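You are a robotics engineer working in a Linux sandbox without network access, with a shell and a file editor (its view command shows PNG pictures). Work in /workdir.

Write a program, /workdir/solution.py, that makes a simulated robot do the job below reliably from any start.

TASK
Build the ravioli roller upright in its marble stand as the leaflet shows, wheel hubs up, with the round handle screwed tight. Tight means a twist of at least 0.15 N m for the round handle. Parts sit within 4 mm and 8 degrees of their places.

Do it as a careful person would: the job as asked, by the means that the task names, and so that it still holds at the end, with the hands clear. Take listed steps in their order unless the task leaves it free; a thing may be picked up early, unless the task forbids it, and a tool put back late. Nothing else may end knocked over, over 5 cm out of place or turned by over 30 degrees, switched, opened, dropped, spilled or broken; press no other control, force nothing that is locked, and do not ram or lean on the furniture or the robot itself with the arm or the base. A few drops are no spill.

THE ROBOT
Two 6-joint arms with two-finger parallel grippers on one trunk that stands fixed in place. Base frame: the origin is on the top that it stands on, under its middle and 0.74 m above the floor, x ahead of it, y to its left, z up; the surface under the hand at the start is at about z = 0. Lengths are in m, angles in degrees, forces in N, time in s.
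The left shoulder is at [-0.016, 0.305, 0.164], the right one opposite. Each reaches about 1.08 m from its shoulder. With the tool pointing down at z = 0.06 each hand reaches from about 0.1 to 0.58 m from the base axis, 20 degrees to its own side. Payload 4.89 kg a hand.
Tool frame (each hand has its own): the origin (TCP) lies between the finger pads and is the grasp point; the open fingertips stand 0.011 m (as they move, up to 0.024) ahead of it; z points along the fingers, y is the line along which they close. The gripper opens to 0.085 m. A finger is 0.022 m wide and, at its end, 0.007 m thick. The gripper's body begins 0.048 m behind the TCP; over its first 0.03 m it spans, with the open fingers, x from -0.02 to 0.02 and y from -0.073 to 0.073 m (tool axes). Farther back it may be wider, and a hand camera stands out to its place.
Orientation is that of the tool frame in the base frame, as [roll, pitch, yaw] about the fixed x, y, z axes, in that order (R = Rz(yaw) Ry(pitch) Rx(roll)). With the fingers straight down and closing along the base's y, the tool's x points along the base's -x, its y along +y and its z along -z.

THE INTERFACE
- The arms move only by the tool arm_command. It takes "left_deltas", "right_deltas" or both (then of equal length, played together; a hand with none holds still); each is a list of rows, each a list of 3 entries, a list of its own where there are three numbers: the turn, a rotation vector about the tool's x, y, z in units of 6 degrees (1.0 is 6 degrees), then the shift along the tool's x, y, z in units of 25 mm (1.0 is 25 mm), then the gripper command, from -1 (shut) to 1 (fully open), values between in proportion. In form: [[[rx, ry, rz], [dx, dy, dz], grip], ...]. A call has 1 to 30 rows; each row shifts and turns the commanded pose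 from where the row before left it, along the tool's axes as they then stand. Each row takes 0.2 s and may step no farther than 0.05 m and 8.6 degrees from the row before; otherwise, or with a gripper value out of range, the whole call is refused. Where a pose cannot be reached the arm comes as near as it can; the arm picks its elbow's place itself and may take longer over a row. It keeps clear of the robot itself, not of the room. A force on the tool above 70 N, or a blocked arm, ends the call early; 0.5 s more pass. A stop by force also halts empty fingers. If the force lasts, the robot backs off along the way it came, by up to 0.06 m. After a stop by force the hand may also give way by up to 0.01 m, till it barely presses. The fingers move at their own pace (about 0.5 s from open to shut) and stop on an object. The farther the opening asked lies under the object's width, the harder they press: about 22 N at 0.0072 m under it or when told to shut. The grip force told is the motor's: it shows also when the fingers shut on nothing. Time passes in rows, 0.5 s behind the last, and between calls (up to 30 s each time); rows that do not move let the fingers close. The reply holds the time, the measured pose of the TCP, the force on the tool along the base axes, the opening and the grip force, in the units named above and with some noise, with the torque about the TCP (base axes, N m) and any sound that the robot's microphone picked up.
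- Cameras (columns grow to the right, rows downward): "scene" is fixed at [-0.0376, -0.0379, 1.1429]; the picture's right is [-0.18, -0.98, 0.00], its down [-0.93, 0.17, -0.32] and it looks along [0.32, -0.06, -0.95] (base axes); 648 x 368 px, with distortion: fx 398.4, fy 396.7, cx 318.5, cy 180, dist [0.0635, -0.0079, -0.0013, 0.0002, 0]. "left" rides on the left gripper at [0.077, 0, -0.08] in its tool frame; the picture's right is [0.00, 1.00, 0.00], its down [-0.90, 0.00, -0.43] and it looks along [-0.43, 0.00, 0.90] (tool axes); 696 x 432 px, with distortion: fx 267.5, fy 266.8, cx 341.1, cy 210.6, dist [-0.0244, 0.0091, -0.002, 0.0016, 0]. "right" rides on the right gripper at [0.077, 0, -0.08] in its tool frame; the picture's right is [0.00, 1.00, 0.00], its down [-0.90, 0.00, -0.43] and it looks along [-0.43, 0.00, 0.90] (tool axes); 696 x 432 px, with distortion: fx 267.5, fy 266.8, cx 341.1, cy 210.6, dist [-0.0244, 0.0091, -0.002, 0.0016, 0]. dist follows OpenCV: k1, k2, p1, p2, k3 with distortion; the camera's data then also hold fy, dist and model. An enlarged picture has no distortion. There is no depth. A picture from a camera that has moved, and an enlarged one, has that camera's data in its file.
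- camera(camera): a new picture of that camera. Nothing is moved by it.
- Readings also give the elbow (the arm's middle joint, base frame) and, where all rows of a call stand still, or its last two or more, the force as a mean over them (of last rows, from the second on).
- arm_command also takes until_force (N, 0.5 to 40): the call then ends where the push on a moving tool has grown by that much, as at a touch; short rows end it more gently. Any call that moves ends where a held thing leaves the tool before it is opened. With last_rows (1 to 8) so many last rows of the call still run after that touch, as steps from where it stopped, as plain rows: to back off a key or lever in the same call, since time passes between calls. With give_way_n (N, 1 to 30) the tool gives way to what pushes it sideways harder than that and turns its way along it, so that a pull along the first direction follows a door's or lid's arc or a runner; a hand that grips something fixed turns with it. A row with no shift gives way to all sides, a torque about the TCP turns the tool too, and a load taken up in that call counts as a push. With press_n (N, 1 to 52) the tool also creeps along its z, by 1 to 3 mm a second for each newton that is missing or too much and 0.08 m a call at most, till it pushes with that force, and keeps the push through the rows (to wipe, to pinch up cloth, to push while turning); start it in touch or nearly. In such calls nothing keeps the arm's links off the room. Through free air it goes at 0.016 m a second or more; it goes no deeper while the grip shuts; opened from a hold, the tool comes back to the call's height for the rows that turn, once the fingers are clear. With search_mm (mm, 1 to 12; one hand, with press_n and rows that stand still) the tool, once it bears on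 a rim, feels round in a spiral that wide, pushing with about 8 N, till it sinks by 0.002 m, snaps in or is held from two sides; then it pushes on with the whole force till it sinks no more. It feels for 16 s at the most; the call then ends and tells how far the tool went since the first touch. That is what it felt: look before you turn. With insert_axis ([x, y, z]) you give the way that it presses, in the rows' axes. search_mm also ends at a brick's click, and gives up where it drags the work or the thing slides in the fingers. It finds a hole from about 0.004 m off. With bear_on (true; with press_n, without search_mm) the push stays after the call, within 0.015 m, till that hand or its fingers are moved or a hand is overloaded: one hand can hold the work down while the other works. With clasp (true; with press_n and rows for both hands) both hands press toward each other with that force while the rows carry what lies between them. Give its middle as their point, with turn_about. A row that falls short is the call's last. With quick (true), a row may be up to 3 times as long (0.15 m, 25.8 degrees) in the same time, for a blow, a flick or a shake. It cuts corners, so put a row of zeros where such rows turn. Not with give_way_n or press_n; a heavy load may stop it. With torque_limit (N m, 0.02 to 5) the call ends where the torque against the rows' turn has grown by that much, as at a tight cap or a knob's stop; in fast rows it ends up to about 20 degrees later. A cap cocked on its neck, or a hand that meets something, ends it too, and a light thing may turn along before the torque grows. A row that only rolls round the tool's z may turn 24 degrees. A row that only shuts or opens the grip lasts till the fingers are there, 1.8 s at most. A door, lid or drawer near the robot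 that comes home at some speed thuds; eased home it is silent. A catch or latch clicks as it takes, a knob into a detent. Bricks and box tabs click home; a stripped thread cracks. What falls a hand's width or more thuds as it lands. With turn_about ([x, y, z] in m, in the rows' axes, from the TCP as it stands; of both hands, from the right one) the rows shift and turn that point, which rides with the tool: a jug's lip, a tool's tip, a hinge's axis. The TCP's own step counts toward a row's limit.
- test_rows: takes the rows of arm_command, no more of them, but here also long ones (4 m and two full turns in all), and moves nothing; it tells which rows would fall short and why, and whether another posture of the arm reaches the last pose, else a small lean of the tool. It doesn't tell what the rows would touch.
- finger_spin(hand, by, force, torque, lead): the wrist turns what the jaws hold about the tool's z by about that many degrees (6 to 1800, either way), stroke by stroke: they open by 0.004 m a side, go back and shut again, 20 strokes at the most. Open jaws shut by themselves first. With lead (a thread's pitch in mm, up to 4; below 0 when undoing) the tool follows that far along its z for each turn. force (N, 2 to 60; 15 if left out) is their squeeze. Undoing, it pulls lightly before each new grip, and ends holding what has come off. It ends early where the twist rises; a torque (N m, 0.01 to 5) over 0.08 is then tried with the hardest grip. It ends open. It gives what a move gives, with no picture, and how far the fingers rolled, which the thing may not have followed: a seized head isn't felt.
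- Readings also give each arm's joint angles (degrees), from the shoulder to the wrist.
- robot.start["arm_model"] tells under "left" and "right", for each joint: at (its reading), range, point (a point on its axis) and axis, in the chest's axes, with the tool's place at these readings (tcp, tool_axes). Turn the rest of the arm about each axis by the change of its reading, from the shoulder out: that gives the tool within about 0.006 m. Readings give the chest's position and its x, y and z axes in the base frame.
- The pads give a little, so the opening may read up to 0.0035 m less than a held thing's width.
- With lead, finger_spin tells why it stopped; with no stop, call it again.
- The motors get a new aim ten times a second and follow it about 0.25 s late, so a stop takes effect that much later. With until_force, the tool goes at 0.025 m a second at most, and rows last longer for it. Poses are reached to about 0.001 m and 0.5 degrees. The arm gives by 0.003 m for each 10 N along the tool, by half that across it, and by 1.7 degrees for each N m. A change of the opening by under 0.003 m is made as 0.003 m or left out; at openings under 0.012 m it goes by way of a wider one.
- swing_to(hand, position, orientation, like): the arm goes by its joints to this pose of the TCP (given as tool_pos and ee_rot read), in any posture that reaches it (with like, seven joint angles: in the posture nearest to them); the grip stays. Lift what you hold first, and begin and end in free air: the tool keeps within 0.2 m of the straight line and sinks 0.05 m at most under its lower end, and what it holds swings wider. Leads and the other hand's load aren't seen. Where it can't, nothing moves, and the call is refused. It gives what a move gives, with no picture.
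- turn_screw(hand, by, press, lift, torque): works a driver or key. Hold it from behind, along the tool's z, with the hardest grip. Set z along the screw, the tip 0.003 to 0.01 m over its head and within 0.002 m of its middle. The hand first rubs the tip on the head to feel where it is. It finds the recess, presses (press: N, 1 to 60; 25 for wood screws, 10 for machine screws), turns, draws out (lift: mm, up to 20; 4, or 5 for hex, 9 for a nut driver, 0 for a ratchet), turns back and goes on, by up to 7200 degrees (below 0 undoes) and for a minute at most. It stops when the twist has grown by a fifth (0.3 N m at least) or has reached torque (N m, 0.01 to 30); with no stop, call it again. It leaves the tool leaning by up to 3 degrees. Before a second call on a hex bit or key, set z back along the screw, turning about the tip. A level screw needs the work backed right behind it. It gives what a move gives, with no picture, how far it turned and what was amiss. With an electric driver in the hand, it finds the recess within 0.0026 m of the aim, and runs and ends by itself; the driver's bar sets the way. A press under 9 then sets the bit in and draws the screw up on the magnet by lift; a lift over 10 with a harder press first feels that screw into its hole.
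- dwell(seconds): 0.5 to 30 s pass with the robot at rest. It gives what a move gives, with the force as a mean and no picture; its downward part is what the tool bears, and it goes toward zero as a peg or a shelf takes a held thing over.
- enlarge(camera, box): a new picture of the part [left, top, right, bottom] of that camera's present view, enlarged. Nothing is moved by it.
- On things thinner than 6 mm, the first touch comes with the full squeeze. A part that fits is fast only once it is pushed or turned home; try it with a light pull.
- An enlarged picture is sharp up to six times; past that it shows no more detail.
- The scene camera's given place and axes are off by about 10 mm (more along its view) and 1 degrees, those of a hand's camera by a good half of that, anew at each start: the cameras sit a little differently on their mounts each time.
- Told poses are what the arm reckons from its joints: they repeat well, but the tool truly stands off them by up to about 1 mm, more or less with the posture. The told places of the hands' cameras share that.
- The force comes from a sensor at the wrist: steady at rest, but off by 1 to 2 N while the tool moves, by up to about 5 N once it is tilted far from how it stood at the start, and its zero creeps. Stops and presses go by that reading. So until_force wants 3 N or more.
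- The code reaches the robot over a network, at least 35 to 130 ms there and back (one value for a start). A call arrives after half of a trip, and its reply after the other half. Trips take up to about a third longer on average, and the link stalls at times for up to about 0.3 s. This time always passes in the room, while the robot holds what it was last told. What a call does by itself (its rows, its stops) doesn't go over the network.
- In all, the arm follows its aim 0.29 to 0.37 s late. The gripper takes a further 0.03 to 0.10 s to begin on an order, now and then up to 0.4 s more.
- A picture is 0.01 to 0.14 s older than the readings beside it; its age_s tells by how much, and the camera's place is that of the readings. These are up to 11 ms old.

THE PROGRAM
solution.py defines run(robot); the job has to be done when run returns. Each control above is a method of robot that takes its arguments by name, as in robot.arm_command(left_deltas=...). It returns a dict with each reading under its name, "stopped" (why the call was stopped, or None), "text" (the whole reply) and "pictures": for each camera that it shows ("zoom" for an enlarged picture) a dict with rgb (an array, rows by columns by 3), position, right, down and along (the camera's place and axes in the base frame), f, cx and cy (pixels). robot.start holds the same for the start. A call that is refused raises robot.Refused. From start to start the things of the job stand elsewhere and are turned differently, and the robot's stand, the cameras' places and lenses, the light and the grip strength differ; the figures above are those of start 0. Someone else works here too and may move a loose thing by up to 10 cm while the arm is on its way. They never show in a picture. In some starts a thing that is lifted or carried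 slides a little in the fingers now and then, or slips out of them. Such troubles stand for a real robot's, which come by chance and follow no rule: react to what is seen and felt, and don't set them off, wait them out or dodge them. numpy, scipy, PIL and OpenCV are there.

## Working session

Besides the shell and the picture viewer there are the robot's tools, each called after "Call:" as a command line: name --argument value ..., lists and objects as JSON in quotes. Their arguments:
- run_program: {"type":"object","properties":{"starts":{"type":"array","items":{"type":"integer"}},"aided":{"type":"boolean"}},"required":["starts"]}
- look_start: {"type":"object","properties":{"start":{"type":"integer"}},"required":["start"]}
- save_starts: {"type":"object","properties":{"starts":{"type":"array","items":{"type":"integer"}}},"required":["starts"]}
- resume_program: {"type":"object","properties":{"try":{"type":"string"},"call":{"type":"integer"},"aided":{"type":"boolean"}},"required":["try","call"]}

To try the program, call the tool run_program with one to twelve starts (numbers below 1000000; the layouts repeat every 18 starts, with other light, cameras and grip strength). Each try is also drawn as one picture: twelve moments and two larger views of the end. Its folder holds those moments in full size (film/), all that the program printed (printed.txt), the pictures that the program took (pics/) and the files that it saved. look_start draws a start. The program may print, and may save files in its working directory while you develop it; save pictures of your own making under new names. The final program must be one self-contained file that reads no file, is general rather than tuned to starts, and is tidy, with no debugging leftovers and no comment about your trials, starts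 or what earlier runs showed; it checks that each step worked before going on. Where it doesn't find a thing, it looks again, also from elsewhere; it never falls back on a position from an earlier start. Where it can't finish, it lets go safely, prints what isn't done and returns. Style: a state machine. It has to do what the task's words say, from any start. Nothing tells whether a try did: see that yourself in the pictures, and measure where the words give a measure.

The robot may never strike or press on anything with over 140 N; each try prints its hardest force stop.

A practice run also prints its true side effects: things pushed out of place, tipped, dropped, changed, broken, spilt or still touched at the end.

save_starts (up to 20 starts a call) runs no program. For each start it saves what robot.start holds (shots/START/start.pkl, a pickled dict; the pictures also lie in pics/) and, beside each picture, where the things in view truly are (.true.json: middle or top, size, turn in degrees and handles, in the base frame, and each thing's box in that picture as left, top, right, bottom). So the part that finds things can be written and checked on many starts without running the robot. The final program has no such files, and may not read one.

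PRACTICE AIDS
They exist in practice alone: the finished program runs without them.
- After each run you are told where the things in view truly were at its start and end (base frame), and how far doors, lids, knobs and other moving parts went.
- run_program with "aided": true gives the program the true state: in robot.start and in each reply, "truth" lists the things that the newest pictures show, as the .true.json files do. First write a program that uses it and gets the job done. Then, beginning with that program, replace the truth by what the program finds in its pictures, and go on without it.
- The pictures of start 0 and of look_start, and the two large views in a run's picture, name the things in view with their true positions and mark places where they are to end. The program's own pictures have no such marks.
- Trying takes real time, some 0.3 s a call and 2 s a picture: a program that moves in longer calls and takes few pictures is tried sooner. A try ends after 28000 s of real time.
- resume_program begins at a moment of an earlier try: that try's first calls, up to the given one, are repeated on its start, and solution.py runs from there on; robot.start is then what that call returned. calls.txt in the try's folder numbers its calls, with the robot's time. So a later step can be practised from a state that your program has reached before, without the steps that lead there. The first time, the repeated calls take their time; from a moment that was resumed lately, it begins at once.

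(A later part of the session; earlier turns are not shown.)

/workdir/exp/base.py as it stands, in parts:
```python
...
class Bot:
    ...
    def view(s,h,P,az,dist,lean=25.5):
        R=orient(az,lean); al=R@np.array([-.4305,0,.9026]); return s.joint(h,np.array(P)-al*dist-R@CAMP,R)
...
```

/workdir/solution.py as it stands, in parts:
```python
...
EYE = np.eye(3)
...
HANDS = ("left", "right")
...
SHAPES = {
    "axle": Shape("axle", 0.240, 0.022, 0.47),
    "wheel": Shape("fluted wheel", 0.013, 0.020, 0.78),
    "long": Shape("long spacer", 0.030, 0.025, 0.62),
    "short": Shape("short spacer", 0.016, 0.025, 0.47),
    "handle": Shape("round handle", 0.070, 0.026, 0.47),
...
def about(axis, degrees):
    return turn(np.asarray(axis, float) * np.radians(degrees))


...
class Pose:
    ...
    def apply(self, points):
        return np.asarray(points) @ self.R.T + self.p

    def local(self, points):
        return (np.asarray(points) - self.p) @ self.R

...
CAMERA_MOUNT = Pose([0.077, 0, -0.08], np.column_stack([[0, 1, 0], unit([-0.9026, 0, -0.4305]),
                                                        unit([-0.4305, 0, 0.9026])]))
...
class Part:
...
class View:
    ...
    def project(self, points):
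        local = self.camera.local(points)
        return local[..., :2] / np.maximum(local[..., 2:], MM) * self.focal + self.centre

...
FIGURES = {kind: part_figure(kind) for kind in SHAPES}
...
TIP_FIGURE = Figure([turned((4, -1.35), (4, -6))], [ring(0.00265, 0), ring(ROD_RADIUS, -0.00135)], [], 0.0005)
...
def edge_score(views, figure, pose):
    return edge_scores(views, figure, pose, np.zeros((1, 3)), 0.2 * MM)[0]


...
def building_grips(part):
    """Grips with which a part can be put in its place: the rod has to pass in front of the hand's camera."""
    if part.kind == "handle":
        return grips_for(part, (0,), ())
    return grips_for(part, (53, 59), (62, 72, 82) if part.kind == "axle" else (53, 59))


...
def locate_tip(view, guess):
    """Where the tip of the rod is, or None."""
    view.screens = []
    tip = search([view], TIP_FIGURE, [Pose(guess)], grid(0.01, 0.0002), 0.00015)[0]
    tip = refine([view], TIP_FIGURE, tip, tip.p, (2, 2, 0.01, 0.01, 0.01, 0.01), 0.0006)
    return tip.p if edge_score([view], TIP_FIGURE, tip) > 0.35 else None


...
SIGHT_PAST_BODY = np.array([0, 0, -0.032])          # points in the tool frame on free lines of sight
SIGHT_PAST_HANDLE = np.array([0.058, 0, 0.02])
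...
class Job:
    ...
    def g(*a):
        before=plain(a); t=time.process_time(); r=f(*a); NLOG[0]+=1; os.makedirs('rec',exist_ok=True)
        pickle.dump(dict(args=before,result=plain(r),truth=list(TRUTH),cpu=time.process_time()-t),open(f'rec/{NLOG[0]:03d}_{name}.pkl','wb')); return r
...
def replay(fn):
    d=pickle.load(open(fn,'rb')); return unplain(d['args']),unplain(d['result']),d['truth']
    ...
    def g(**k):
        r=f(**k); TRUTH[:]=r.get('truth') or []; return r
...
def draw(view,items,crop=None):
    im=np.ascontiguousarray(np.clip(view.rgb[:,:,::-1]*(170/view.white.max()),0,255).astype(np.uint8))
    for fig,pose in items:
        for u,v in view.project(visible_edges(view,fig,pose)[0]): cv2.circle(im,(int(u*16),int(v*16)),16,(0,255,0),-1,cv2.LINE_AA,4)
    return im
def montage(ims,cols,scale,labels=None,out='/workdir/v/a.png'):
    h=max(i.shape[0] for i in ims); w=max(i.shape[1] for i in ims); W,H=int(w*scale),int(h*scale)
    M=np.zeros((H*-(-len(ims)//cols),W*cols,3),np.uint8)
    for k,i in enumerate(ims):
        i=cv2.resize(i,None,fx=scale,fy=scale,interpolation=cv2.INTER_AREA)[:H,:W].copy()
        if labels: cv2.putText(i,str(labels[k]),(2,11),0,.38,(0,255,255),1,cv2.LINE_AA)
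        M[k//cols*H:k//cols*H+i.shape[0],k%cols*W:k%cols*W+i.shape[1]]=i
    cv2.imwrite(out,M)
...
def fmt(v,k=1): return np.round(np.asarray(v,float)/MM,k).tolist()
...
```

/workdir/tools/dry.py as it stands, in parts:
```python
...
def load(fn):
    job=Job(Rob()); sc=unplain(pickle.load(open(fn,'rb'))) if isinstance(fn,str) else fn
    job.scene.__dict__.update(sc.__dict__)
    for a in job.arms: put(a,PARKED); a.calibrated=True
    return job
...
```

Call:
run_program --starts '[202,203,204,205,206,207,208,209,210,211,212,213]' --aided true

```text
start 202: the program ran to its end; ended at 729 s after 451 calls; force stops 0; side effects: none; picture: runs/035_start202/film.png
truly, at the start (base frame, m): marble stand middle [0.327, 0.023, 0.032], turned 70.0 degrees; axle middle [0.45, -0.07, 0.023], turned 87.0 degrees; fluted wheel middle [0.122, 0.08, 0.007], turned -74.0 degrees; long spacer middle [0.189, 0.039, 0.015], turned -72.0 degrees; fluted wheel middle [0.235, 0.296, 0.019], turned 176.0 degrees; short spacer middle [0.183, -0.049, 0.008], turned 137.0 degrees; fluted wheel middle [0.37, 0.218, 0.019], turned 164.0 degrees; short spacer middle [0.321, 0.146, 0.02], turned -175.0 degrees; fluted wheel middle [0.388, 0.303, 0.019], turned 167.0 degrees; long spacer middle [0.298, -0.13, 0.027], turned 149.0 degrees; fluted wheel middle [0.456, 0.201, 0.019], turned 117.0 degrees; round handle middle [0.356, -0.189, 0.025], turned 60.0 degrees; ravioli roller leaflet middle [0.63, 0.3, 0.133], turned -90.0 degrees; green t-shirt middle [0.633, -0.091, 0.032], its own corners (two of the hem, then the upper outer ends) [[0.554, -0.095, 0.001], [0.626, -0.087, 0.001], [0.682, -0.189, 0.001], [0.578, -0.014, 0.001]], the middle of its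 top edge [0.717, -0.113, 0.005], 21% lying open
truly, at the end (base frame, m): marble stand middle [0.327, 0.023, 0.032], turned 70.0 degrees; axle middle [0.327, 0.023, 0.144], turned 161.0 degrees; fluted wheel middle [0.326, 0.024, 0.203], turned -65.0 degrees; long spacer middle [0.326, 0.023, 0.225], turned -44.0 degrees; fluted wheel middle [0.327, 0.023, 0.102], turned -140.0 degrees; short spacer middle [0.327, 0.023, 0.189], turned 169.0 degrees; fluted wheel middle [0.326, 0.024, 0.174], turned -155.0 degrees; short spacer middle [0.327, 0.024, 0.16], turned -173.0 degrees; fluted wheel middle [0.327, 0.023, 0.145], turned 157.0 degrees; long spacer middle [0.326, 0.024, 0.124], turned -167.0 degrees; fluted wheel middle [0.326, 0.024, 0.246], turned 162.0 degrees; round handle middle [0.327, 0.023, 0.289], turned 31.0 degrees
The roller is built and tight.

start 203: the program ran to its end; ended at 790 s after 445 calls; force stops 0; side effects: none; picture: runs/035_start203/film.png
truly, at the start (base frame, m): marble stand middle [0.295, 0.1, 0.032], turned -90.0 degrees; axle middle [0.45, -0.02, 0.023], turned 83.0 degrees; fluted wheel middle [0.11, 0.193, 0.007], turned 49.0 degrees; long spacer middle [0.192, 0.151, 0.015], turned -41.0 degrees; fluted wheel middle [0.188, 0.355, 0.014], turned -44.0 degrees; short spacer middle [0.215, -0.078, 0.02], turned 25.0 degrees; fluted wheel middle [0.306, 0.216, 0.019], turned -79.0 degrees; short spacer middle [0.373, -0.106, 0.02], turned -48.0 degrees; fluted wheel middle [0.287, 0.354, 0.019], turned -91.0 degrees; long spacer middle [0.348, -0.057, 0.027], turned -77.0 degrees; fluted wheel middle [0.427, 0.227, 0.019], turned -158.0 degrees; round handle middle [0.239, -0.125,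 0.025], turned 85.0 degrees; ravioli roller leaflet middle [0.618, 0.361, 0.133], turned -90.0 degrees; green t-shirt middle [0.633, -0.041, 0.032], its own corners (two of the hem, then the upper outer ends) [[0.554, -0.045, 0.001], [0.626, -0.037, 0.001], [0.682, -0.139, 0.001], [0.578, 0.036, 0.001]], the middle of its top edge [0.717, -0.063, 0.005], 21% lying open; ravioli roller board middle [0.355, 0.1, 0.012], turned -90.0 degrees
truly, at the end (base frame, m): marble stand middle [0.295, 0.1, 0.032], turned -90.0 degrees; axle middle [0.295, 0.1, 0.144], turned 178.0 degrees; fluted wheel middle [0.295, 0.1, 0.246], turned 78.0 degrees; long spacer middle [0.295, 0.1, 0.225], turned 17.0 degrees; fluted wheel middle [0.295, 0.1, 0.203], turned -35.0 degrees; fluted wheel middle [0.295, 0.1, 0.145], turned -82.0 degrees; fluted wheel middle [0.295, 0.1, 0.102], turned -82.0 degrees; fluted wheel middle [0.295, 0.1, 0.174], turned -143.0 degrees; round handle middle [0.295, 0.1, 0.289], turned -52.0 degrees
The roller is built and tight.

start 204: the program ran to its end; ended at 768 s after 453 calls; force stops 0; side effects: none; picture: runs/035_start204/film.png
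truly, at the start (base frame, m): marble stand middle [0.295, -0.1, 0.032], turned -90.0 degrees; axle middle [0.45, -0.22, 0.023], turned 83.0 degrees; fluted wheel middle [0.255, 0.025, 0.019], turned -90.0 degrees; long spacer middle [0.179, -0.293, 0.012], turned -88.0 degrees; fluted wheel middle [0.217, 0.133, 0.019], turned 64.0 degrees; short spacer middle [0.188, -0.121, 0.008], turned -103.0 degrees; fluted wheel middle [0.433, 0.002, 0.019], turned -140.0 degrees; short spacer middle [0.352, -0.273, 0.02], turned -115.0 degrees; fluted wheel middle [0.33, 0.154, 0.019], turned -39.0 degrees; long spacer middle [0.398, -0.32, 0.027], turned 177.0 degrees; fluted wheel middle [0.464, 0.12, 0.019], turned -123.0 degrees; round handle middle [0.316, -0.351, 0.025], turned -166.0 degrees; ravioli roller board middle [0.355, -0.1, 0.012], turned -90.0 degrees; ravioli roller leaflet middle [0.631, 0.187, 0.133], turned -90.0 degrees; green t-shirt middle [0.633, -0.241, 0.032], its own corners (two of the hem, then the upper outer ends) [[0.554, -0.245, 0.001], [0.626, -0.237, 0.001], [0.682, -0.339, 0.001], [0.578, -0.164, 0.001]], the middle of its top edge [0.717, -0.263, 0.005], 21% lying open; red tea towel middle [0.46, -0.623, 0.02], its own corners [[0.569, -0.547, 0.001], [0.516, -0.646, 0.001], [0.513, -0.658, 0.013], [0.373, -0.585, 0.006]], 22% lying open
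truly, at the end (base frame, m): marble stand middle [0.295, -0.1, 0.032], turned -90.0 degrees; axle middle [0.296, -0.1, 0.144], turned -180.0 degrees; fluted wheel middle [0.295, -0.1, 0.174], turned -100.0 degrees; long spacer middle [0.296, -0.1, 0.225], turned 58.0 degrees; fluted wheel middle [0.295, -0.1, 0.102], turned 120.0 degrees; short spacer middle [0.296, -0.1, 0.189], turned 176.0 degrees; fluted wheel middle [0.296, -0.1, 0.203], turned -80.0 degrees; short spacer middle [0.296, -0.1, 0.16], turned -110.0 degrees; fluted wheel middle [0.295, -0.1, 0.145], turned -11.0 degrees; long spacer middle [0.296, -0.1, 0.124], turned 155.0 degrees; fluted wheel middle [0.296, -0.1, 0.246], turned -26.0 degrees; round handle middle [0.296, -0.1, 0.29], turned -38.0 degrees
The roller is built and tight.

start 205: the program ran to its end; ended at 788 s after 500 calls; force stops 0; side effects: none; picture: runs/035_start205/film.png
truly, at the start (base frame, m): marble stand middle [0.252, -0.008, 0.032], turned -90.0 degrees; axle middle [0.408, -0.127, 0.023], turned 83.0 degrees; fluted wheel middle [0.189, 0.147, 0.019], turned -170.0 degrees; long spacer middle [0.134, 0.033, 0.015], turned -132.0 degrees; fluted wheel middle [0.154, 0.246, 0.016], turned 11.0 degrees; fluted wheel middle [0.283, 0.115, 0.019], turned 114.0 degrees; short spacer middle [0.311, -0.132, 0.02], turned -93.0 degrees; fluted wheel middle [0.325, 0.251, 0.019], turned -125.0 degrees; long spacer middle [0.404, 0.027, 0.027], turned -60.0 degrees; fluted wheel middle [0.421, 0.11, 0.019], turned -171.0 degrees; round handle middle [0.219, -0.257, 0.025], turned 126.0 degrees; ravioli roller leaflet middle [0.58, 0.25, 0.133], turned -90.0 degrees; green t-shirt middle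 [0.583, -0.141, 0.032], its own corners (two of the hem, then the upper outer ends) [[0.504, -0.145, 0.001], [0.576, -0.137, 0.001], [0.632, -0.239, 0.001], [0.528, -0.064, 0.001]], the middle of its top edge [0.667, -0.163, 0.005], 21% lying open; ravioli roller board middle [0.312, -0.007, 0.012], turned -90.0 degrees
truly, at the end (base frame, m): marble stand middle [0.252, -0.008, 0.032], turned -90.0 degrees; axle middle [0.252, -0.008, 0.144], turned -179.0 degrees; fluted wheel middle [0.252, -0.007, 0.145], turned -158.0 degrees; long spacer middle [0.253, -0.008, 0.225], turned -136.0 degrees; fluted wheel middle [0.253, -0.008, 0.246], turned 64.0 degrees; short spacer middle [0.252, -0.008, 0.16], turned 5.0 degrees; fluted wheel middle [0.252, -0.008, 0.174], turned 116.0 degrees; short spacer middle [0.253, -0.008, 0.189], turned -102.0 degrees; fluted wheel middle [0.252, -0.008, 0.102], turned -97.0 degrees; long spacer middle [0.253, -0.008, 0.124], turned -25.0 degrees; fluted wheel middle [0.252, -0.008, 0.203], turned -121.0 degrees; round handle middle [0.252, -0.008, 0.29], turned -74.0 degrees
Setback: the right arm did not get where it was sent (stopped in row 5 (right hand): the held thing left the tool; the commanded pose is now the measured one)
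The roller is built and tight.

start 206: the program ran to its end; ended at 867 s after 547 calls; force stops 0; side effects: none; picture: runs/035_start206/film.png
truly, at the start (base frame, m): marble stand middle [0.295, 0.05, 0.032], turned -90.0 degrees; axle middle [0.45, -0.07, 0.023], turned 84.0 degrees; long spacer middle [0.168, -0.134, 0.015], turned 9.0 degrees; fluted wheel middle [0.223, 0.269, 0.019], turned -73.0 degrees; short spacer middle [0.211, -0.081, 0.02], turned -37.0 degrees; fluted wheel middle [0.311, 0.179, 0.019], turned 65.0 degrees; short spacer middle [0.287, -0.094, 0.02], turned -173.0 degrees; fluted wheel middle [0.419, 0.305, 0.019], turned -132.0 degrees; long spacer middle [0.499, -0.109, 0.027], turned 103.0 degrees; fluted wheel middle [0.462, 0.207, 0.019], turned -67.0 degrees; round handle middle [0.404, -0.199, 0.025], turned -124.0 degrees; green t-shirt middle [0.633, -0.091, 0.032], its own corners (two of the hem, then the upper outer ends) [[0.554, -0.095, 0.001], [0.626, -0.087, 0.001], [0.682, -0.189, 0.001], [0.578, -0.014, 0.001]], the middle of its top edge [0.717, -0.113, 0.005], 21% lying open; ravioli roller leaflet middle [0.625, 0.272, 0.133], turned -88.0 degrees; red tea towel middle [0.46, -0.473, 0.02], its own corners [[0.569, -0.397, 0.001], [0.516, -0.496, 0.001], [0.513, -0.508, 0.013], [0.373, -0.435, 0.006]], 22% lying open; ravioli roller board middle [0.355, 0.05, 0.012], turned -90.0 degrees
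truly, at the end (base frame, m): marble stand middle [0.295, 0.05, 0.032], turned -90.0 degrees; axle middle [0.295, 0.049, 0.144], turned -180.0 degrees; fluted wheel middle [0.295, 0.05, 0.246], turned -169.0 degrees; long spacer middle [0.295, 0.049, 0.225], turned -173.0 degrees; fluted wheel middle [0.296, 0.05, 0.102], turned -153.0 degrees; short spacer middle [0.295, 0.05, 0.189], turned -40.0 degrees; fluted wheel middle [0.295, 0.05, 0.145], turned 6.0 degrees; short spacer middle [0.295, 0.05, 0.16], turned -176.0 degrees; fluted wheel middle [0.295, 0.049, 0.174], turned -169.0 degrees; long spacer middle [0.295, 0.05, 0.124], turned 164.0 degrees; fluted wheel middle [0.295, 0.05, 0.203], turned -17.0 degrees; round handle middle [0.295, 0.05, 0.29], turned 31.0 degrees
Setback: the tip of the rod is not where it was
Setback: the tip of the rod is not where it was
Setback: the left arm did not get where it was sent (stopped in row 4 (left hand): the held thing left the tool; the commanded pose is now the measured one)
Setback: the tip of the rod is not where it was
Setback: the fluted wheel did not go in
Setback: the fluted wheel did not go in
Setback: the fluted wheel did not go in
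The roller is built and tight.

start 207: the program ran to its end; ended at 816 s after 453 calls; force stops 0; side effects: none; picture: runs/035_start207/film.png
truly, at the start (base frame, m): marble stand middle [0.295, -0.1, 0.032], turned -90.0 degrees; axle middle [0.45, -0.22, 0.023], turned 83.0 degrees; fluted wheel middle [0.237, 0.114, 0.019], turned -81.0 degrees; short spacer middle [0.263, -0.216, 0.02], turned -162.0 degrees; fluted wheel middle [0.331, 0.068, 0.019], turned -56.0 degrees; short spacer middle [0.393, -0.113, 0.02], turned -154.0 degrees; fluted wheel middle [0.33, 0.154, 0.019], turned -39.0 degrees; long spacer middle [0.394, -0.247, 0.027], turned 34.0 degrees; fluted wheel middle [0.47, -0.002, 0.019], turned 65.0 degrees; round handle middle [0.36, -0.355, 0.047], turned -90.0 degrees; red tea towel middle [0.46, -0.623, 0.02], its own corners [[0.569, -0.547, 0.001], [0.517, -0.646, 0.001], [0.513, -0.658, 0.013], [0.374, -0.585, 0.006]], 22% lying open; ravioli roller leaflet middle [0.63, 0.15, 0.133], turned -90.0 degrees; green t-shirt middle [0.633, -0.24, 0.032], its own corners (two of the hem, then the upper outer ends) [[0.554, -0.245, 0.001], [0.626, -0.236, 0.001], [0.682, -0.339, 0.001], [0.578, -0.164, 0.001]], the middle of its top edge [0.717, -0.263, 0.005], 21% lying open; ravioli roller board middle [0.355, -0.1, 0.012], turned -90.0 degrees
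truly, at the end (base frame, m): marble stand middle [0.295, -0.1, 0.032], turned -90.0 degrees; axle middle [0.294, -0.1, 0.144], turned -180.0 degrees; fluted wheel middle [0.295, -0.1, 0.246], turned 129.0 degrees; long spacer middle [0.294, -0.1, 0.225], turned 12.0 degrees; fluted wheel middle [0.294, -0.1, 0.102], turned -14.0 degrees; fluted wheel middle [0.294, -0.101, 0.174], turned -12.0 degrees; short spacer middle [0.294, -0.1, 0.189], turned -134.0 degrees; fluted wheel middle [0.295, -0.1, 0.145], turned -11.0 degrees; long spacer middle [0.295, -0.101, 0.124], turned 44.0 degrees; fluted wheel middle [0.294, -0.1, 0.203], turned 36.0 degrees; round handle middle [0.294, -0.1, 0.29], turned -47.0 degrees
Setback: the right arm did not get where it was sent (stopped in row 5 (right hand): the held thing left the tool; the commanded pose is now the measured one)
The roller is built and tight.

start 208: the program ran to its end; ended at 796 s after 457 calls; force stops 0; side effects: none; picture: runs/035_start208/film.png
truly, at the start (base frame, m): marble stand middle [0.302, -0.005, 0.032], turned -178.0 degrees; axle middle [0.45, -0.17, 0.023], turned 84.0 degrees; fluted wheel middle [0.078, -0.065, 0.007], turned 175.0 degrees; long spacer middle [0.23, -0.253, 0.027], turned 69.0 degrees; fluted wheel middle [0.255, 0.161, 0.019], turned -73.0 degrees; short spacer middle [0.165, -0.248, 0.008], turned 46.0 degrees; fluted wheel middle [0.331, 0.118, 0.019], turned -56.0 degrees; short spacer middle [0.473, -0.012, 0.02], turned -101.0 degrees; fluted wheel middle [0.33, 0.204, 0.019], turned -39.0 degrees; long spacer middle [0.41, -0.07, 0.027], turned -61.0 degrees; fluted wheel middle [0.428, 0.095, 0.019], turned -5.0 degrees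; round handle middle [0.267, -0.302, 0.025], turned 63.0 degrees; ravioli roller leaflet middle [0.63, 0.2, 0.133], turned -90.0 degrees; green t-shirt middle [0.633, -0.19, 0.032], its own corners (two of the hem, then the upper outer ends) [[0.554, -0.195, 0.001], [0.626, -0.186, 0.001], [0.682, -0.289, 0.001], [0.578, -0.114, 0.001]], the middle of its top edge [0.717, -0.213, 0.005], 21% lying open; ravioli roller board middle [0.355, -0.05, 0.012], turned -90.0 degrees; red tea towel middle [0.46, -0.573, 0.02], its own corners [[0.569, -0.497, 0.001], [0.517, -0.596, 0.001], [0.513, -0.608, 0.013], [0.374, -0.535, 0.006]], 22% lying open
truly, at the end (base frame, m): marble stand middle [0.302, -0.005, 0.032], turned -178.0 degrees; axle middle [0.302, -0.005, 0.144], turned -177.0 degrees; fluted wheel middle [0.302, -0.005, 0.203], turned -162.0 degrees; long spacer middle [0.302, -0.005, 0.124], turned 5.0 degrees; fluted wheel middle [0.302, -0.006, 0.102], turned -45.0 degrees; short spacer middle [0.303, -0.006, 0.16], turned -20.0 degrees; fluted wheel middle [0.302, -0.005, 0.174], turned -47.0 degrees; short spacer middle [0.302, -0.005, 0.189], turned -161.0 degrees; fluted wheel middle [0.303, -0.005, 0.145], turned -8.0 degrees; long spacer middle [0.303, -0.005, 0.225], turned -42.0 degrees; fluted wheel middle [0.302, -0.005, 0.246], turned 29.0 degrees; round handle middle [0.302, -0.005, 0.29], turned 39.0 degrees
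The roller is built and tight.

start 209: the program ran to its end; ended at 858 s after 491 calls; force stops 0; side effects: none; picture: runs/035_start209/film.png
truly, at the start (base frame, m): marble stand middle [0.195, 0.05, 0.032], turned -90.0 degrees; axle middle [0.35, -0.07, 0.023], turned 83.0 degrees; fluted wheel middle [0.01, 0.187, 0.007], turned 152.0 degrees; long spacer middle [0.084, -0.044, 0.015], turned -116.0 degrees; fluted wheel middle [0.101, 0.31, 0.018], turned -24.0 degrees; short spacer middle [0.062, 0.075, 0.008], turned 49.0 degrees; fluted wheel middle [0.231, 0.218, 0.019], turned -56.0 degrees; short spacer middle [0.425, -0.077, 0.012], turned -85.0 degrees; fluted wheel middle [0.23, 0.304, 0.019], turned -39.0 degrees; long spacer middle [0.191, -0.157, 0.027], turned 126.0 degrees; fluted wheel middle [0.327, 0.099, 0.019], turned -100.0 degrees; round handle middle [0.074, -0.183, 0.013], turned -170.0 degrees; green t-shirt middle [0.533, -0.091, 0.032], its own corners (two of the hem, then the upper outer ends) [[0.454, -0.095, 0.001], [0.526, -0.087, 0.001], [0.582, -0.189, 0.001], [0.478, -0.014, 0.001]], the middle of its top edge [0.617, -0.113, 0.005], 21% lying open; ravioli roller leaflet middle [0.53, 0.3, 0.133], turned -90.0 degrees; ravioli roller board middle [0.255, 0.05, 0.012], turned -90.0 degrees; red tea towel middle [0.36, -0.473, 0.02], its own corners [[0.469, -0.397, 0.001], [0.416, -0.496, 0.001], [0.413, -0.508, 0.013], [0.273, -0.435, 0.006]], 22% lying open
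truly, at the end (base frame, m): marble stand middle [0.195, 0.05, 0.032], turned -90.0 degrees; axle middle [0.195, 0.05, 0.144], turned -179.0 degrees; fluted wheel middle [0.195, 0.05, 0.174], turned 177.0 degrees; long spacer middle [0.195, 0.05, 0.225], turned -104.0 degrees; fluted wheel middle [0.195, 0.051, 0.246], turned 43.0 degrees; fluted wheel middle [0.195, 0.051, 0.145], turned -34.0 degrees; short spacer middle [0.195, 0.05, 0.16], turned -76.0 degrees; fluted wheel middle [0.195, 0.049, 0.102], turned -9.0 degrees; long spacer middle [0.196, 0.051, 0.124], turned 87.0 degrees; fluted wheel middle [0.195, 0.05, 0.203], turned -99.0 degrees; round handle middle [0.195, 0.05, 0.289], turned 137.0 degrees
Setback: the round handle is not where it was
The roller is built and tight.

start 210: the program ran to its end; ended at 783 s after 462 calls; force stops 0; side effects: none; picture: runs/035_start210/film.png
truly, at the start (base frame, m): marble stand middle [0.195, 0.0, 0.032], turned -90.0 degrees; axle middle [0.35, -0.12, 0.023], turned 83.0 degrees; fluted wheel middle [0.035, 0.182, 0.007], turned 1.0 degrees; long spacer middle [0.128, -0.168, 0.027], turned -109.0 degrees; fluted wheel middle [0.155, 0.211, 0.019], turned -73.0 degrees; short spacer middle [0.081, -0.123, 0.012], turned 100.0 degrees; fluted wheel middle [0.345, 0.209, 0.019], turned -100.0 degrees; short spacer middle [0.312, -0.028, 0.02], turned -171.0 degrees; fluted wheel middle [0.23, 0.254, 0.019], turned -39.0 degrees; long spacer middle [0.402, -0.069, 0.027], turned 161.0 degrees; fluted wheel middle [0.33, 0.082, 0.019], turned -53.0 degrees; round handle middle [0.083, -0.207, 0.019], turned 115.0 degrees; ravioli roller leaflet middle [0.523, 0.227,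 0.133], turned -91.0 degrees; green t-shirt middle [0.533, -0.141, 0.032], its own corners (two of the hem, then the upper outer ends) [[0.454, -0.145, 0.001], [0.526, -0.137, 0.001], [0.582, -0.239, 0.001], [0.478, -0.064, 0.001]], the middle of its top edge [0.617, -0.163, 0.005], 21% lying open; red tea towel middle [0.36, -0.523, 0.02], its own corners [[0.469, -0.447, 0.001], [0.416, -0.546, 0.001], [0.413, -0.558, 0.013], [0.273, -0.485, 0.006]], 22% lying open; ravioli roller board middle [0.255, 0.0, 0.012], turned -90.0 degrees
truly, at the end (base frame, m): marble stand middle [0.195, 0.0, 0.032], turned -90.0 degrees; axle middle [0.195, 0.001, 0.144], turned -179.0 degrees; fluted wheel middle [0.195, 0.001, 0.203], turned 36.0 degrees; fluted wheel middle [0.194, 0.0, 0.145], turned -15.0 degrees; fluted wheel middle [0.194, 0.001, 0.174], turned -53.0 degrees; fluted wheel middle [0.195, 0.0, 0.102], turned -4.0 degrees; long spacer middle [0.195, 0.0, 0.225], turned -137.0 degrees; fluted wheel middle [0.195, 0.0, 0.246], turned -53.0 degrees; round handle middle [0.195, 0.001, 0.29], turned -109.0 degrees
Setback: the round handle is not where it was
The roller is built and tight.

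start 211: the program ran to its end; ended at 792 s after 473 calls; force stops 0; side effects: none; picture: runs/035_start211/film.png
truly, at the start (base frame, m): marble stand middle [0.245, -0.1, 0.032], turned -90.0 degrees; axle middle [0.4, -0.22, 0.023], turned 83.0 degrees; fluted wheel middle [0.205, 0.025, 0.019], turned -90.0 degrees; long spacer middle [0.125, -0.06, 0.015], turned 1.0 degrees; fluted wheel middle [0.188, 0.154, 0.019], turned 134.0 degrees; short spacer middle [0.217, -0.25, 0.02], turned -175.0 degrees; fluted wheel middle [0.281, 0.068, 0.019], turned -56.0 degrees; short spacer middle [0.362, -0.271, 0.02], turned -87.0 degrees; fluted wheel middle [0.374, 0.131, 0.019], turned -65.0 degrees; long spacer middle [0.344, -0.116, 0.027], turned 81.0 degrees; fluted wheel middle [0.375, 0.018, 0.019], turned 168.0 degrees; round handle middle [0.31, -0.355, 0.047], turned -90.0 degrees; ravioli roller leaflet middle [0.58, 0.15, 0.133], turned -90.0 degrees; green t-shirt middle [0.583, -0.24, 0.032], its own corners (two of the hem, then the upper outer ends) [[0.504, -0.245, 0.001], [0.576, -0.236, 0.001], [0.632, -0.339, 0.001], [0.528, -0.164, 0.001]], the middle of its top edge [0.667, -0.263, 0.005], 21% lying open; red tea towel middle [0.41, -0.623, 0.02], its own corners [[0.519, -0.547, 0.001], [0.467, -0.646, 0.001], [0.463, -0.658, 0.013], [0.324, -0.585, 0.006]], 22% lying open
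truly, at the end (base frame, m): marble stand middle [0.245, -0.1, 0.032], turned -90.0 degrees; axle middle [0.245, -0.1, 0.144], turned -180.0 degrees; fluted wheel middle [0.244, -0.099, 0.246], turned -94.0 degrees; long spacer middle [0.244, -0.1, 0.124], turned -5.0 degrees; fluted wheel middle [0.244, -0.099, 0.102], turned -176.0 degrees; short spacer middle [0.245, -0.099, 0.16], turned 173.0 degrees; fluted wheel middle [0.244, -0.1, 0.145], turned -46.0 degrees; short spacer middle [0.245, -0.099, 0.189], turned -66.0 degrees; fluted wheel middle [0.244, -0.1, 0.174], turned -14.0 degrees; long spacer middle [0.245, -0.099, 0.225], turned 104.0 degrees; fluted wheel middle [0.244, -0.099, 0.203], turned -150.0 degrees; round handle middle [0.245, -0.1, 0.29], turned -84.0 degrees
Setback: the right arm did not get where it was sent (stopped in row 5 (right hand): the held thing left the tool; the commanded pose is now the measured one)
Setback: the right arm did not get where it was sent (stopped in row 5 (right hand): the held thing left the tool; the commanded pose is now the measured one)
The roller is built and tight.

start 212: the program ran to its end; ended at 815 s after 516 calls; force stops 0; side effects: none; picture: runs/035_start212/film.png
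truly, at the start (base frame, m): marble stand middle [0.195, -0.05, 0.032], turned -90.0 degrees; axle middle [0.35, -0.17, 0.023], turned 83.0 degrees; long spacer middle [0.061, -0.217, 0.015], turned 129.0 degrees; short spacer middle [0.119, -0.217, 0.02], turned 115.0 degrees; fluted wheel middle [0.22, 0.179, 0.019], turned 118.0 degrees; short spacer middle [0.397, -0.014, 0.02], turned -8.0 degrees; fluted wheel middle [0.334, 0.181, 0.019], turned -80.0 degrees; long spacer middle [0.245, -0.262, 0.027], turned 77.0 degrees; fluted wheel middle [0.359, 0.093, 0.019], turned 122.0 degrees; round handle middle [0.153, -0.293, 0.025], turned 69.0 degrees; green t-shirt middle [0.533, -0.19, 0.032], its own corners (two of the hem, then the upper outer ends) [[0.454, -0.195, 0.001], [0.526, -0.186, 0.001], [0.582, -0.289, 0.001], [0.478, -0.114, 0.001]], the middle of its top edge [0.617, -0.213, 0.005], 21% lying open; ravioli roller leaflet middle [0.53, 0.2, 0.133], turned -90.0 degrees; ravioli roller board middle [0.255, -0.05, 0.012], turned -90.0 degrees; red tea towel middle [0.36, -0.573, 0.02], its own corners [[0.469, -0.497, 0.001], [0.417, -0.596, 0.001], [0.413, -0.608, 0.013], [0.274, -0.535, 0.006]], 22% lying open
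truly, at the end (base frame, m): marble stand middle [0.195, -0.05, 0.032], turned -90.0 degrees; axle middle [0.195, -0.049, 0.144], turned -179.0 degrees; fluted wheel middle [0.195, -0.05, 0.145], turned 114.0 degrees; long spacer middle [0.195, -0.05, 0.225], turned 110.0 degrees; fluted wheel middle [0.195, -0.05, 0.246], turned -109.0 degrees; fluted wheel middle [0.195, -0.05, 0.102], turned 165.0 degrees; short spacer middle [0.194, -0.05, 0.189], turned -87.0 degrees; fluted wheel middle [0.195, -0.05, 0.203], turned -30.0 degrees; long spacer middle [0.194, -0.05, 0.124], turned 30.0 degrees; fluted wheel middle [0.195, -0.049, 0.174], turned 163.0 degrees; round handle middle [0.195, -0.049, 0.289], turned -7.0 degrees
Setback: the round handle is not where it was
Setback: the fingers did not close on the round handle
Setback: the fingers did not close on the round handle
Setback: the fingers did not close on the round handle
Setback: the fingers did not close on the round handle
The roller is built and tight.

start 213: the program ran to its end; ended at 538 s after 370 calls; force stops 0; side effects: none; picture: runs/035_start213/film.png
truly, at the start (base frame, m): marble stand middle [0.245, 0.0, 0.032], turned -90.0 degrees; axle middle [0.4, -0.12, 0.023], turned 83.0 degrees; fluted wheel middle [0.104, 0.119, 0.007], turned 65.0 degrees; long spacer middle [0.136, -0.03, 0.015], turned 63.0 degrees; fluted wheel middle [0.157, 0.237, 0.019], turned -117.0 degrees; short spacer middle [0.211, -0.119, 0.02], turned 68.0 degrees; fluted wheel middle [0.341, 0.158, 0.019], turned 46.0 degrees; short spacer middle [0.354, -0.011, 0.02], turned -85.0 degrees; fluted wheel middle [0.28, 0.254, 0.019], turned -39.0 degrees; long spacer middle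 [0.35, -0.165, 0.027], turned 60.0 degrees; fluted wheel middle [0.421, 0.067, 0.019], turned 34.0 degrees; round handle middle [0.167, -0.214, 0.025], turned 59.0 degrees; ravioli roller leaflet middle [0.577, 0.246, 0.133], turned -90.0 degrees; green t-shirt middle [0.583, -0.141, 0.032], its own corners (two of the hem, then the upper outer ends) [[0.504, -0.145, 0.001], [0.576, -0.137, 0.001], [0.632, -0.239, 0.001], [0.528, -0.064, 0.001]], the middle of its top edge [0.667, -0.163, 0.005], 21% lying open
truly, at the end (base frame, m): marble stand middle [0.245, 0.0, 0.032], turned -90.0 degrees; axle middle [0.245, 0.001, 0.144], turned 180.0 degrees; fluted wheel middle [0.104, 0.119, 0.007], turned 65.0 degrees; long spacer middle [0.136, -0.03, 0.015], turned 63.0 degrees; fluted wheel middle [0.284, 0.26, 0.019], turned 63.0 degrees; short spacer middle [0.211, -0.119, 0.02], turned 68.0 degrees; fluted wheel middle [0.341, 0.158, 0.019], turned 46.0 degrees; short spacer middle [0.354, -0.011, 0.02], turned -85.0 degrees; fluted wheel middle [0.11, 0.215, 0.007], turned -161.0 degrees; long spacer middle [0.35, -0.165, 0.027], turned 60.0 degrees; fluted wheel middle [0.421, 0.067, 0.019], turned 34.0 degrees; round handle middle [0.167, -0.214, 0.025], turned 59.0 degrees
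Setback: the tip of the rod is not where it was
Setback: the fluted wheel can't be put in its place as it is held
Setback: the tip of the rod is not where it was
Setback: the fluted wheel did not go in
Setback: the tip of the rod is not where it was
Setback: the tip of the rod is not where it was
Setback: the left arm did not get where it was sent (stopped in row 8 (left hand): the held thing left the tool; the commanded pose is now the measured one)
Setback: the left arm did not get where it was sent (stopped in row 1 (left hand): the held thing left the tool; the commanded pose is now the measured one)
Setback: the tip of the rod is not where it was
Setback: the tip of the rod is not where it was
Setback: the tip of the rod is not where it was
Setback: the tip of the rod is not where it was
Setback: the fluted wheel did not go in
Setback: the fluted wheel can't be put in its place as it is held
Setback: the tip of the rod is not where it was
Not done: still to be fitted are fluted wheel, long spacer, fluted wheel, short spacer, fluted wheel, short spacer, fluted wheel, long spacer, fluted wheel, round handle.
```

```bash
cd /workdir; cat > tools/tips.py <<'EOF'
import sys,glob; sys.path.insert(0,'/workdir')
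from solution import *
ims=[];labs=[]
for f in sys.argv[1:]:
    a,r,T=replay(f); view,guess=a; r=locate_tip(*a); ax=[t for t in T if t['name']=='axle']
    im=draw(view,[(TIP_FIGURE,Pose(r))] if r is not None else []); u=view.project(guess).astype(int); cv2.circle(im,(int(u[0]),int(u[1])),3,(0,0,255),-1)
    ims.append(im); labs.append(f.split('/')[1][9:]+' '+f.split('/')[-1][:3]+(' None' if r is None else ' %s %.2f'%(fmt(r-guess)[:2],edge_score([view],TIP_FIGURE,Pose(r)))))
montage(ims[:18],6,.42,labs)
EOF
python3 tools/tips.py runs/035_start213/rec/*locate_tip.pkl $(ls runs/035_start206/rec/*locate_tip.pkl | head -8)
```

```text
(no output)
```

View /workdir/v/a.png

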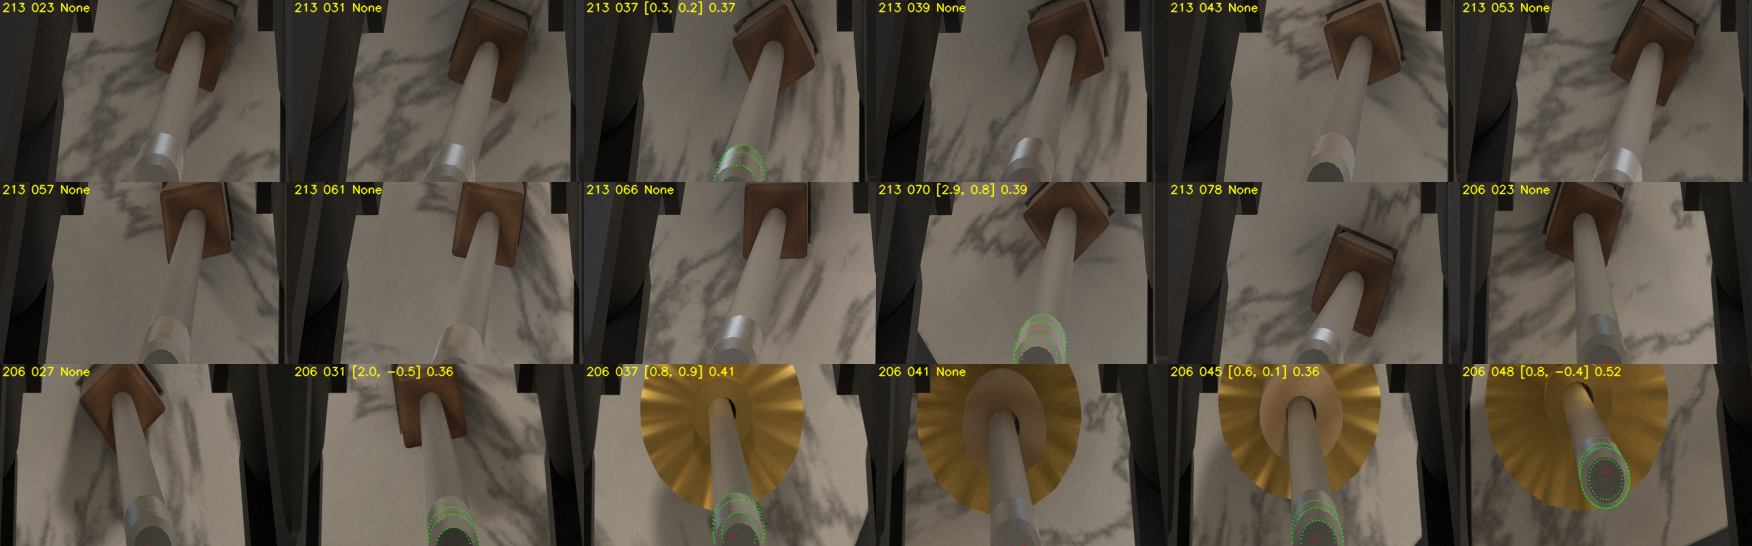

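```bash
cd /workdir; python3 - <<'EOF'
import sys,glob,json; sys.path.insert(0,'/workdir')
from solution import *
o=[]
for d in sorted(glob.glob('runs/03[15]_*'))+sorted(glob.glob('shots/*')):
    for h in HANDS:
        J=json.load(open(f'{d}/pics/000_{h}.json')); H,W=cv2.imread(f'{d}/pics/000_{h}.png').shape[:2]
        o.append((round(np.degrees(np.arctan((H-J['cy'])/J['f'])),1),round(np.degrees(np.arctan(J['cy']/J['f'])),1),round(np.degrees(np.arctan(W/2/J['f'])),1),round(J['f']),W,H,d.split('/')[1][-3:],h[0]))
o.sort(); print(o[:8]); print(o[len(o)//2],o[-2:])
def ang(p):
    l=CAMERA_MOUNT.local(p); return np.degrees(np.arctan2(l[...,1],l[...,2]))
print('sight',ang(SIGHT_PAST_BODY),ang(SIGHT_PAST_HANDLE),'body',ang(np.array([[0.02,0,-.048],[-.02,0,-.048]])))
for kind in SHAPES:
    for lying in (0,1):
        part=Part(kind,Pose(R=about(EYE[1],90*lying)))
        if (kind=='wheel' and lying) or (kind=='axle' and not lying): continue
        a=np.array([(ang(g.in_hand.apply(FIGURES[kind].bulk)).min(),ang(g.in_hand.apply(FIGURES[kind].bulk)).max()) for g in building_grips(part)] or [(0,0)])
        print(kind,lying,a[:,0].min().round(1),a[:,1].round(0))
EOF
grep -A40 "built=10" runs/035_start212/log.txt | cut -c1-140 | head -48
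```

```text
[(np.float64(39.6), np.float64(38.2), np.float64(52.5), 268, 696, 432, '0', 'l'), (np.float64(39.6), np.float64(38.2), np.float64(52.5), 268, 696, 432, '0', 'r'), (np.float64(39.6), np.float64(38.2), np.float64(52.5), 268, 696, 432, '1', 'l'), (np.float64(39.6), np.float64(38.2), np.float64(52.5), 268, 696, 432, '1', 'r'), (np.float64(39.6), np.float64(38.2), np.float64(52.5), 268, 696, 432, '10', 'l'), (np.float64(39.6), np.float64(38.2), np.float64(52.5), 268, 696, 432, '10', 'r'), (np.float64(39.6), np.float64(38.2), np.float64(52.5), 268, 696, 432, '100', 'l'), (np.float64(39.6), np.float64(38.2), np.float64(52.5), 268, 696, 432, '100', 'r')]
(np.float64(39.6), np.float64(38.2), np.float64(52.5), 268, 696, 432, '17', 'l') [(np.float64(39.6), np.float64(38.2), np.float64(52.5), 268, 696, 432, '9', 'l'), (np.float64(39.6), np.float64(38.2), np.float64(52.5), 268, 696, 432, '9', 'r')]
sight 32.56248792246435 -14.741096072473761 body [35.19092977 46.24337376]
axle 1 1.3 [23. 26. 29. 22. 25. 28.]
wheel 0 4.1 [26. 26.]
long 0 5.0 [20. 20. 21. 21.]
long 1 2.2 [19. 17. 19. 18. 19. 18. 20. 18.]
short 0 7.3 [20. 20. 20. 20.]
short 1 3.9 [18. 17. 18. 17. 19. 17. 19. 18.]
handle 0 -0.7 [24.]
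handle 1 0 [0]
== choose t=556 rec=51 built=10
    left handle [154.0, -293.0, 25.0] lean -90 cost 1.3 spot [297.0, 179.0, 25.0]
== approach t=556 rec=51 built=10
   !! Setback the round handle is not where it was
== recover t=568 rec=53 built=10
== choose t=572 rec=53 built=10
    left handle [204.0, -274.0, 25.0] lean 50 cost 4.9 spot [315.0, 149.0, 12.0]
== approach t=572 rec=53 built=10
    left handle err [1.1, -0.2, 0.0] tilt 90/90 [205.0, -274.0, 25.0] lean 50 cost 4.8 spot [315.0, 149.0, 12.0]
== grasp t=580 rec=55 built=10
    feel z 58.6 left [0.1, 0.1, 13.9] F [-1.0, -2.0, 0.0] open 38.3 
   !! Setback the fingers did not close on the round handle
== recover t=591 rec=55 built=10
== choose t=592 rec=55 built=10
    left handle [205.0, -274.0, 25.0] lean 50 cost 6.9 spot [315.0, 149.0, 12.0]
== approach t=592 rec=55 built=10
    left handle err [1.0, -0.0, 0.0] tilt 90/90 [205.0, -274.0, 25.0] lean 50 cost 6.6 spot [315.0, 149.0, 12.0]
== grasp t=595 rec=56 built=10
    feel z 57.2 left [0.2, -0.2, 12.5] F [-1.0, -1.0, 0.0] open 38.3 
   !! Setback the fingers did not close on the round handle
== recover t=605 rec=56 built=10
== choose t=606 rec=56 built=10
    left handle [205.0, -274.0, 25.0] lean 50 cost 8.7 spot [315.0, 149.0, 12.0]
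== approach t=606 rec=56 built=10
    left handle err [0.6, -0.2, -0.0] tilt 90/90 [205.0, -274.0, 25.0] lean 50 cost 8.8 spot [315.0, 149.0, 12.0]
== grasp t=609 rec=58 built=10
    feel z 58.9 left [0.2, 0.1, 14.2] F [-0.0, -1.0, 1.0] open 38.3 
   !! Setback the fingers did not close on the round handle
== recover t=620 rec=58 built=10
== choose t=621 rec=58 built=10
    left handle [205.0, -274.0, 25.0] lean 50 cost 10.9 spot [315.0, 149.0, 12.0]
== approach t=621 rec=58 built=10
    left handle err [0.9, -0.2, 0.0] tilt 90/90 [205.0, -274.0, 25.0] lean 50 cost 10.8 spot [315.0, 149.0, 12.0]
== grasp t=624 rec=59 built=10
    feel z 57.4 left [0.4, 0.1, 12.7] F [-1.0, -1.0, 1.0] open 38.3 
   !! Setback the fingers did not close on the round handle
== recover t=634 rec=59 built=10
== choose t=635 rec=59 built=10
    left handle [205.0, -274.0, 25.0] lean 50 cost 11.2 spot [315.0, 149.0, 12.0]
== approach t=635 rec=59 built=10
    left handle err [0.5, -0.3, -0.0] tilt 90/90 [205.0, -274.0, 25.0] lean 50 cost 12.8 spot [315.0, 149.0, 12.0]
== grasp t=638 rec=60 built=10
    feel z 41.7 left [-0.1, -0.3, -0.1] F [-1.0, -1.0, 0.0] open 38.3 
== set_down t=651 rec=60 built=10
    held moved [-0.3, 0.1, 1.1] turn [0.4, -0.0, 0.2] handle err [0.5, 0.3, -0.4] tilt 1/1
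    feel z 54.9 left [-0.2, 0.2, 13.5] F [-2.0, -0.0, 1.0] open 25.7 stopped in row 9 (left hand): 
== choose t=665 rec=61 built=10
    left handle [315.0, 149.0, 47.0] lean 0 cost 0.5 spot None
```

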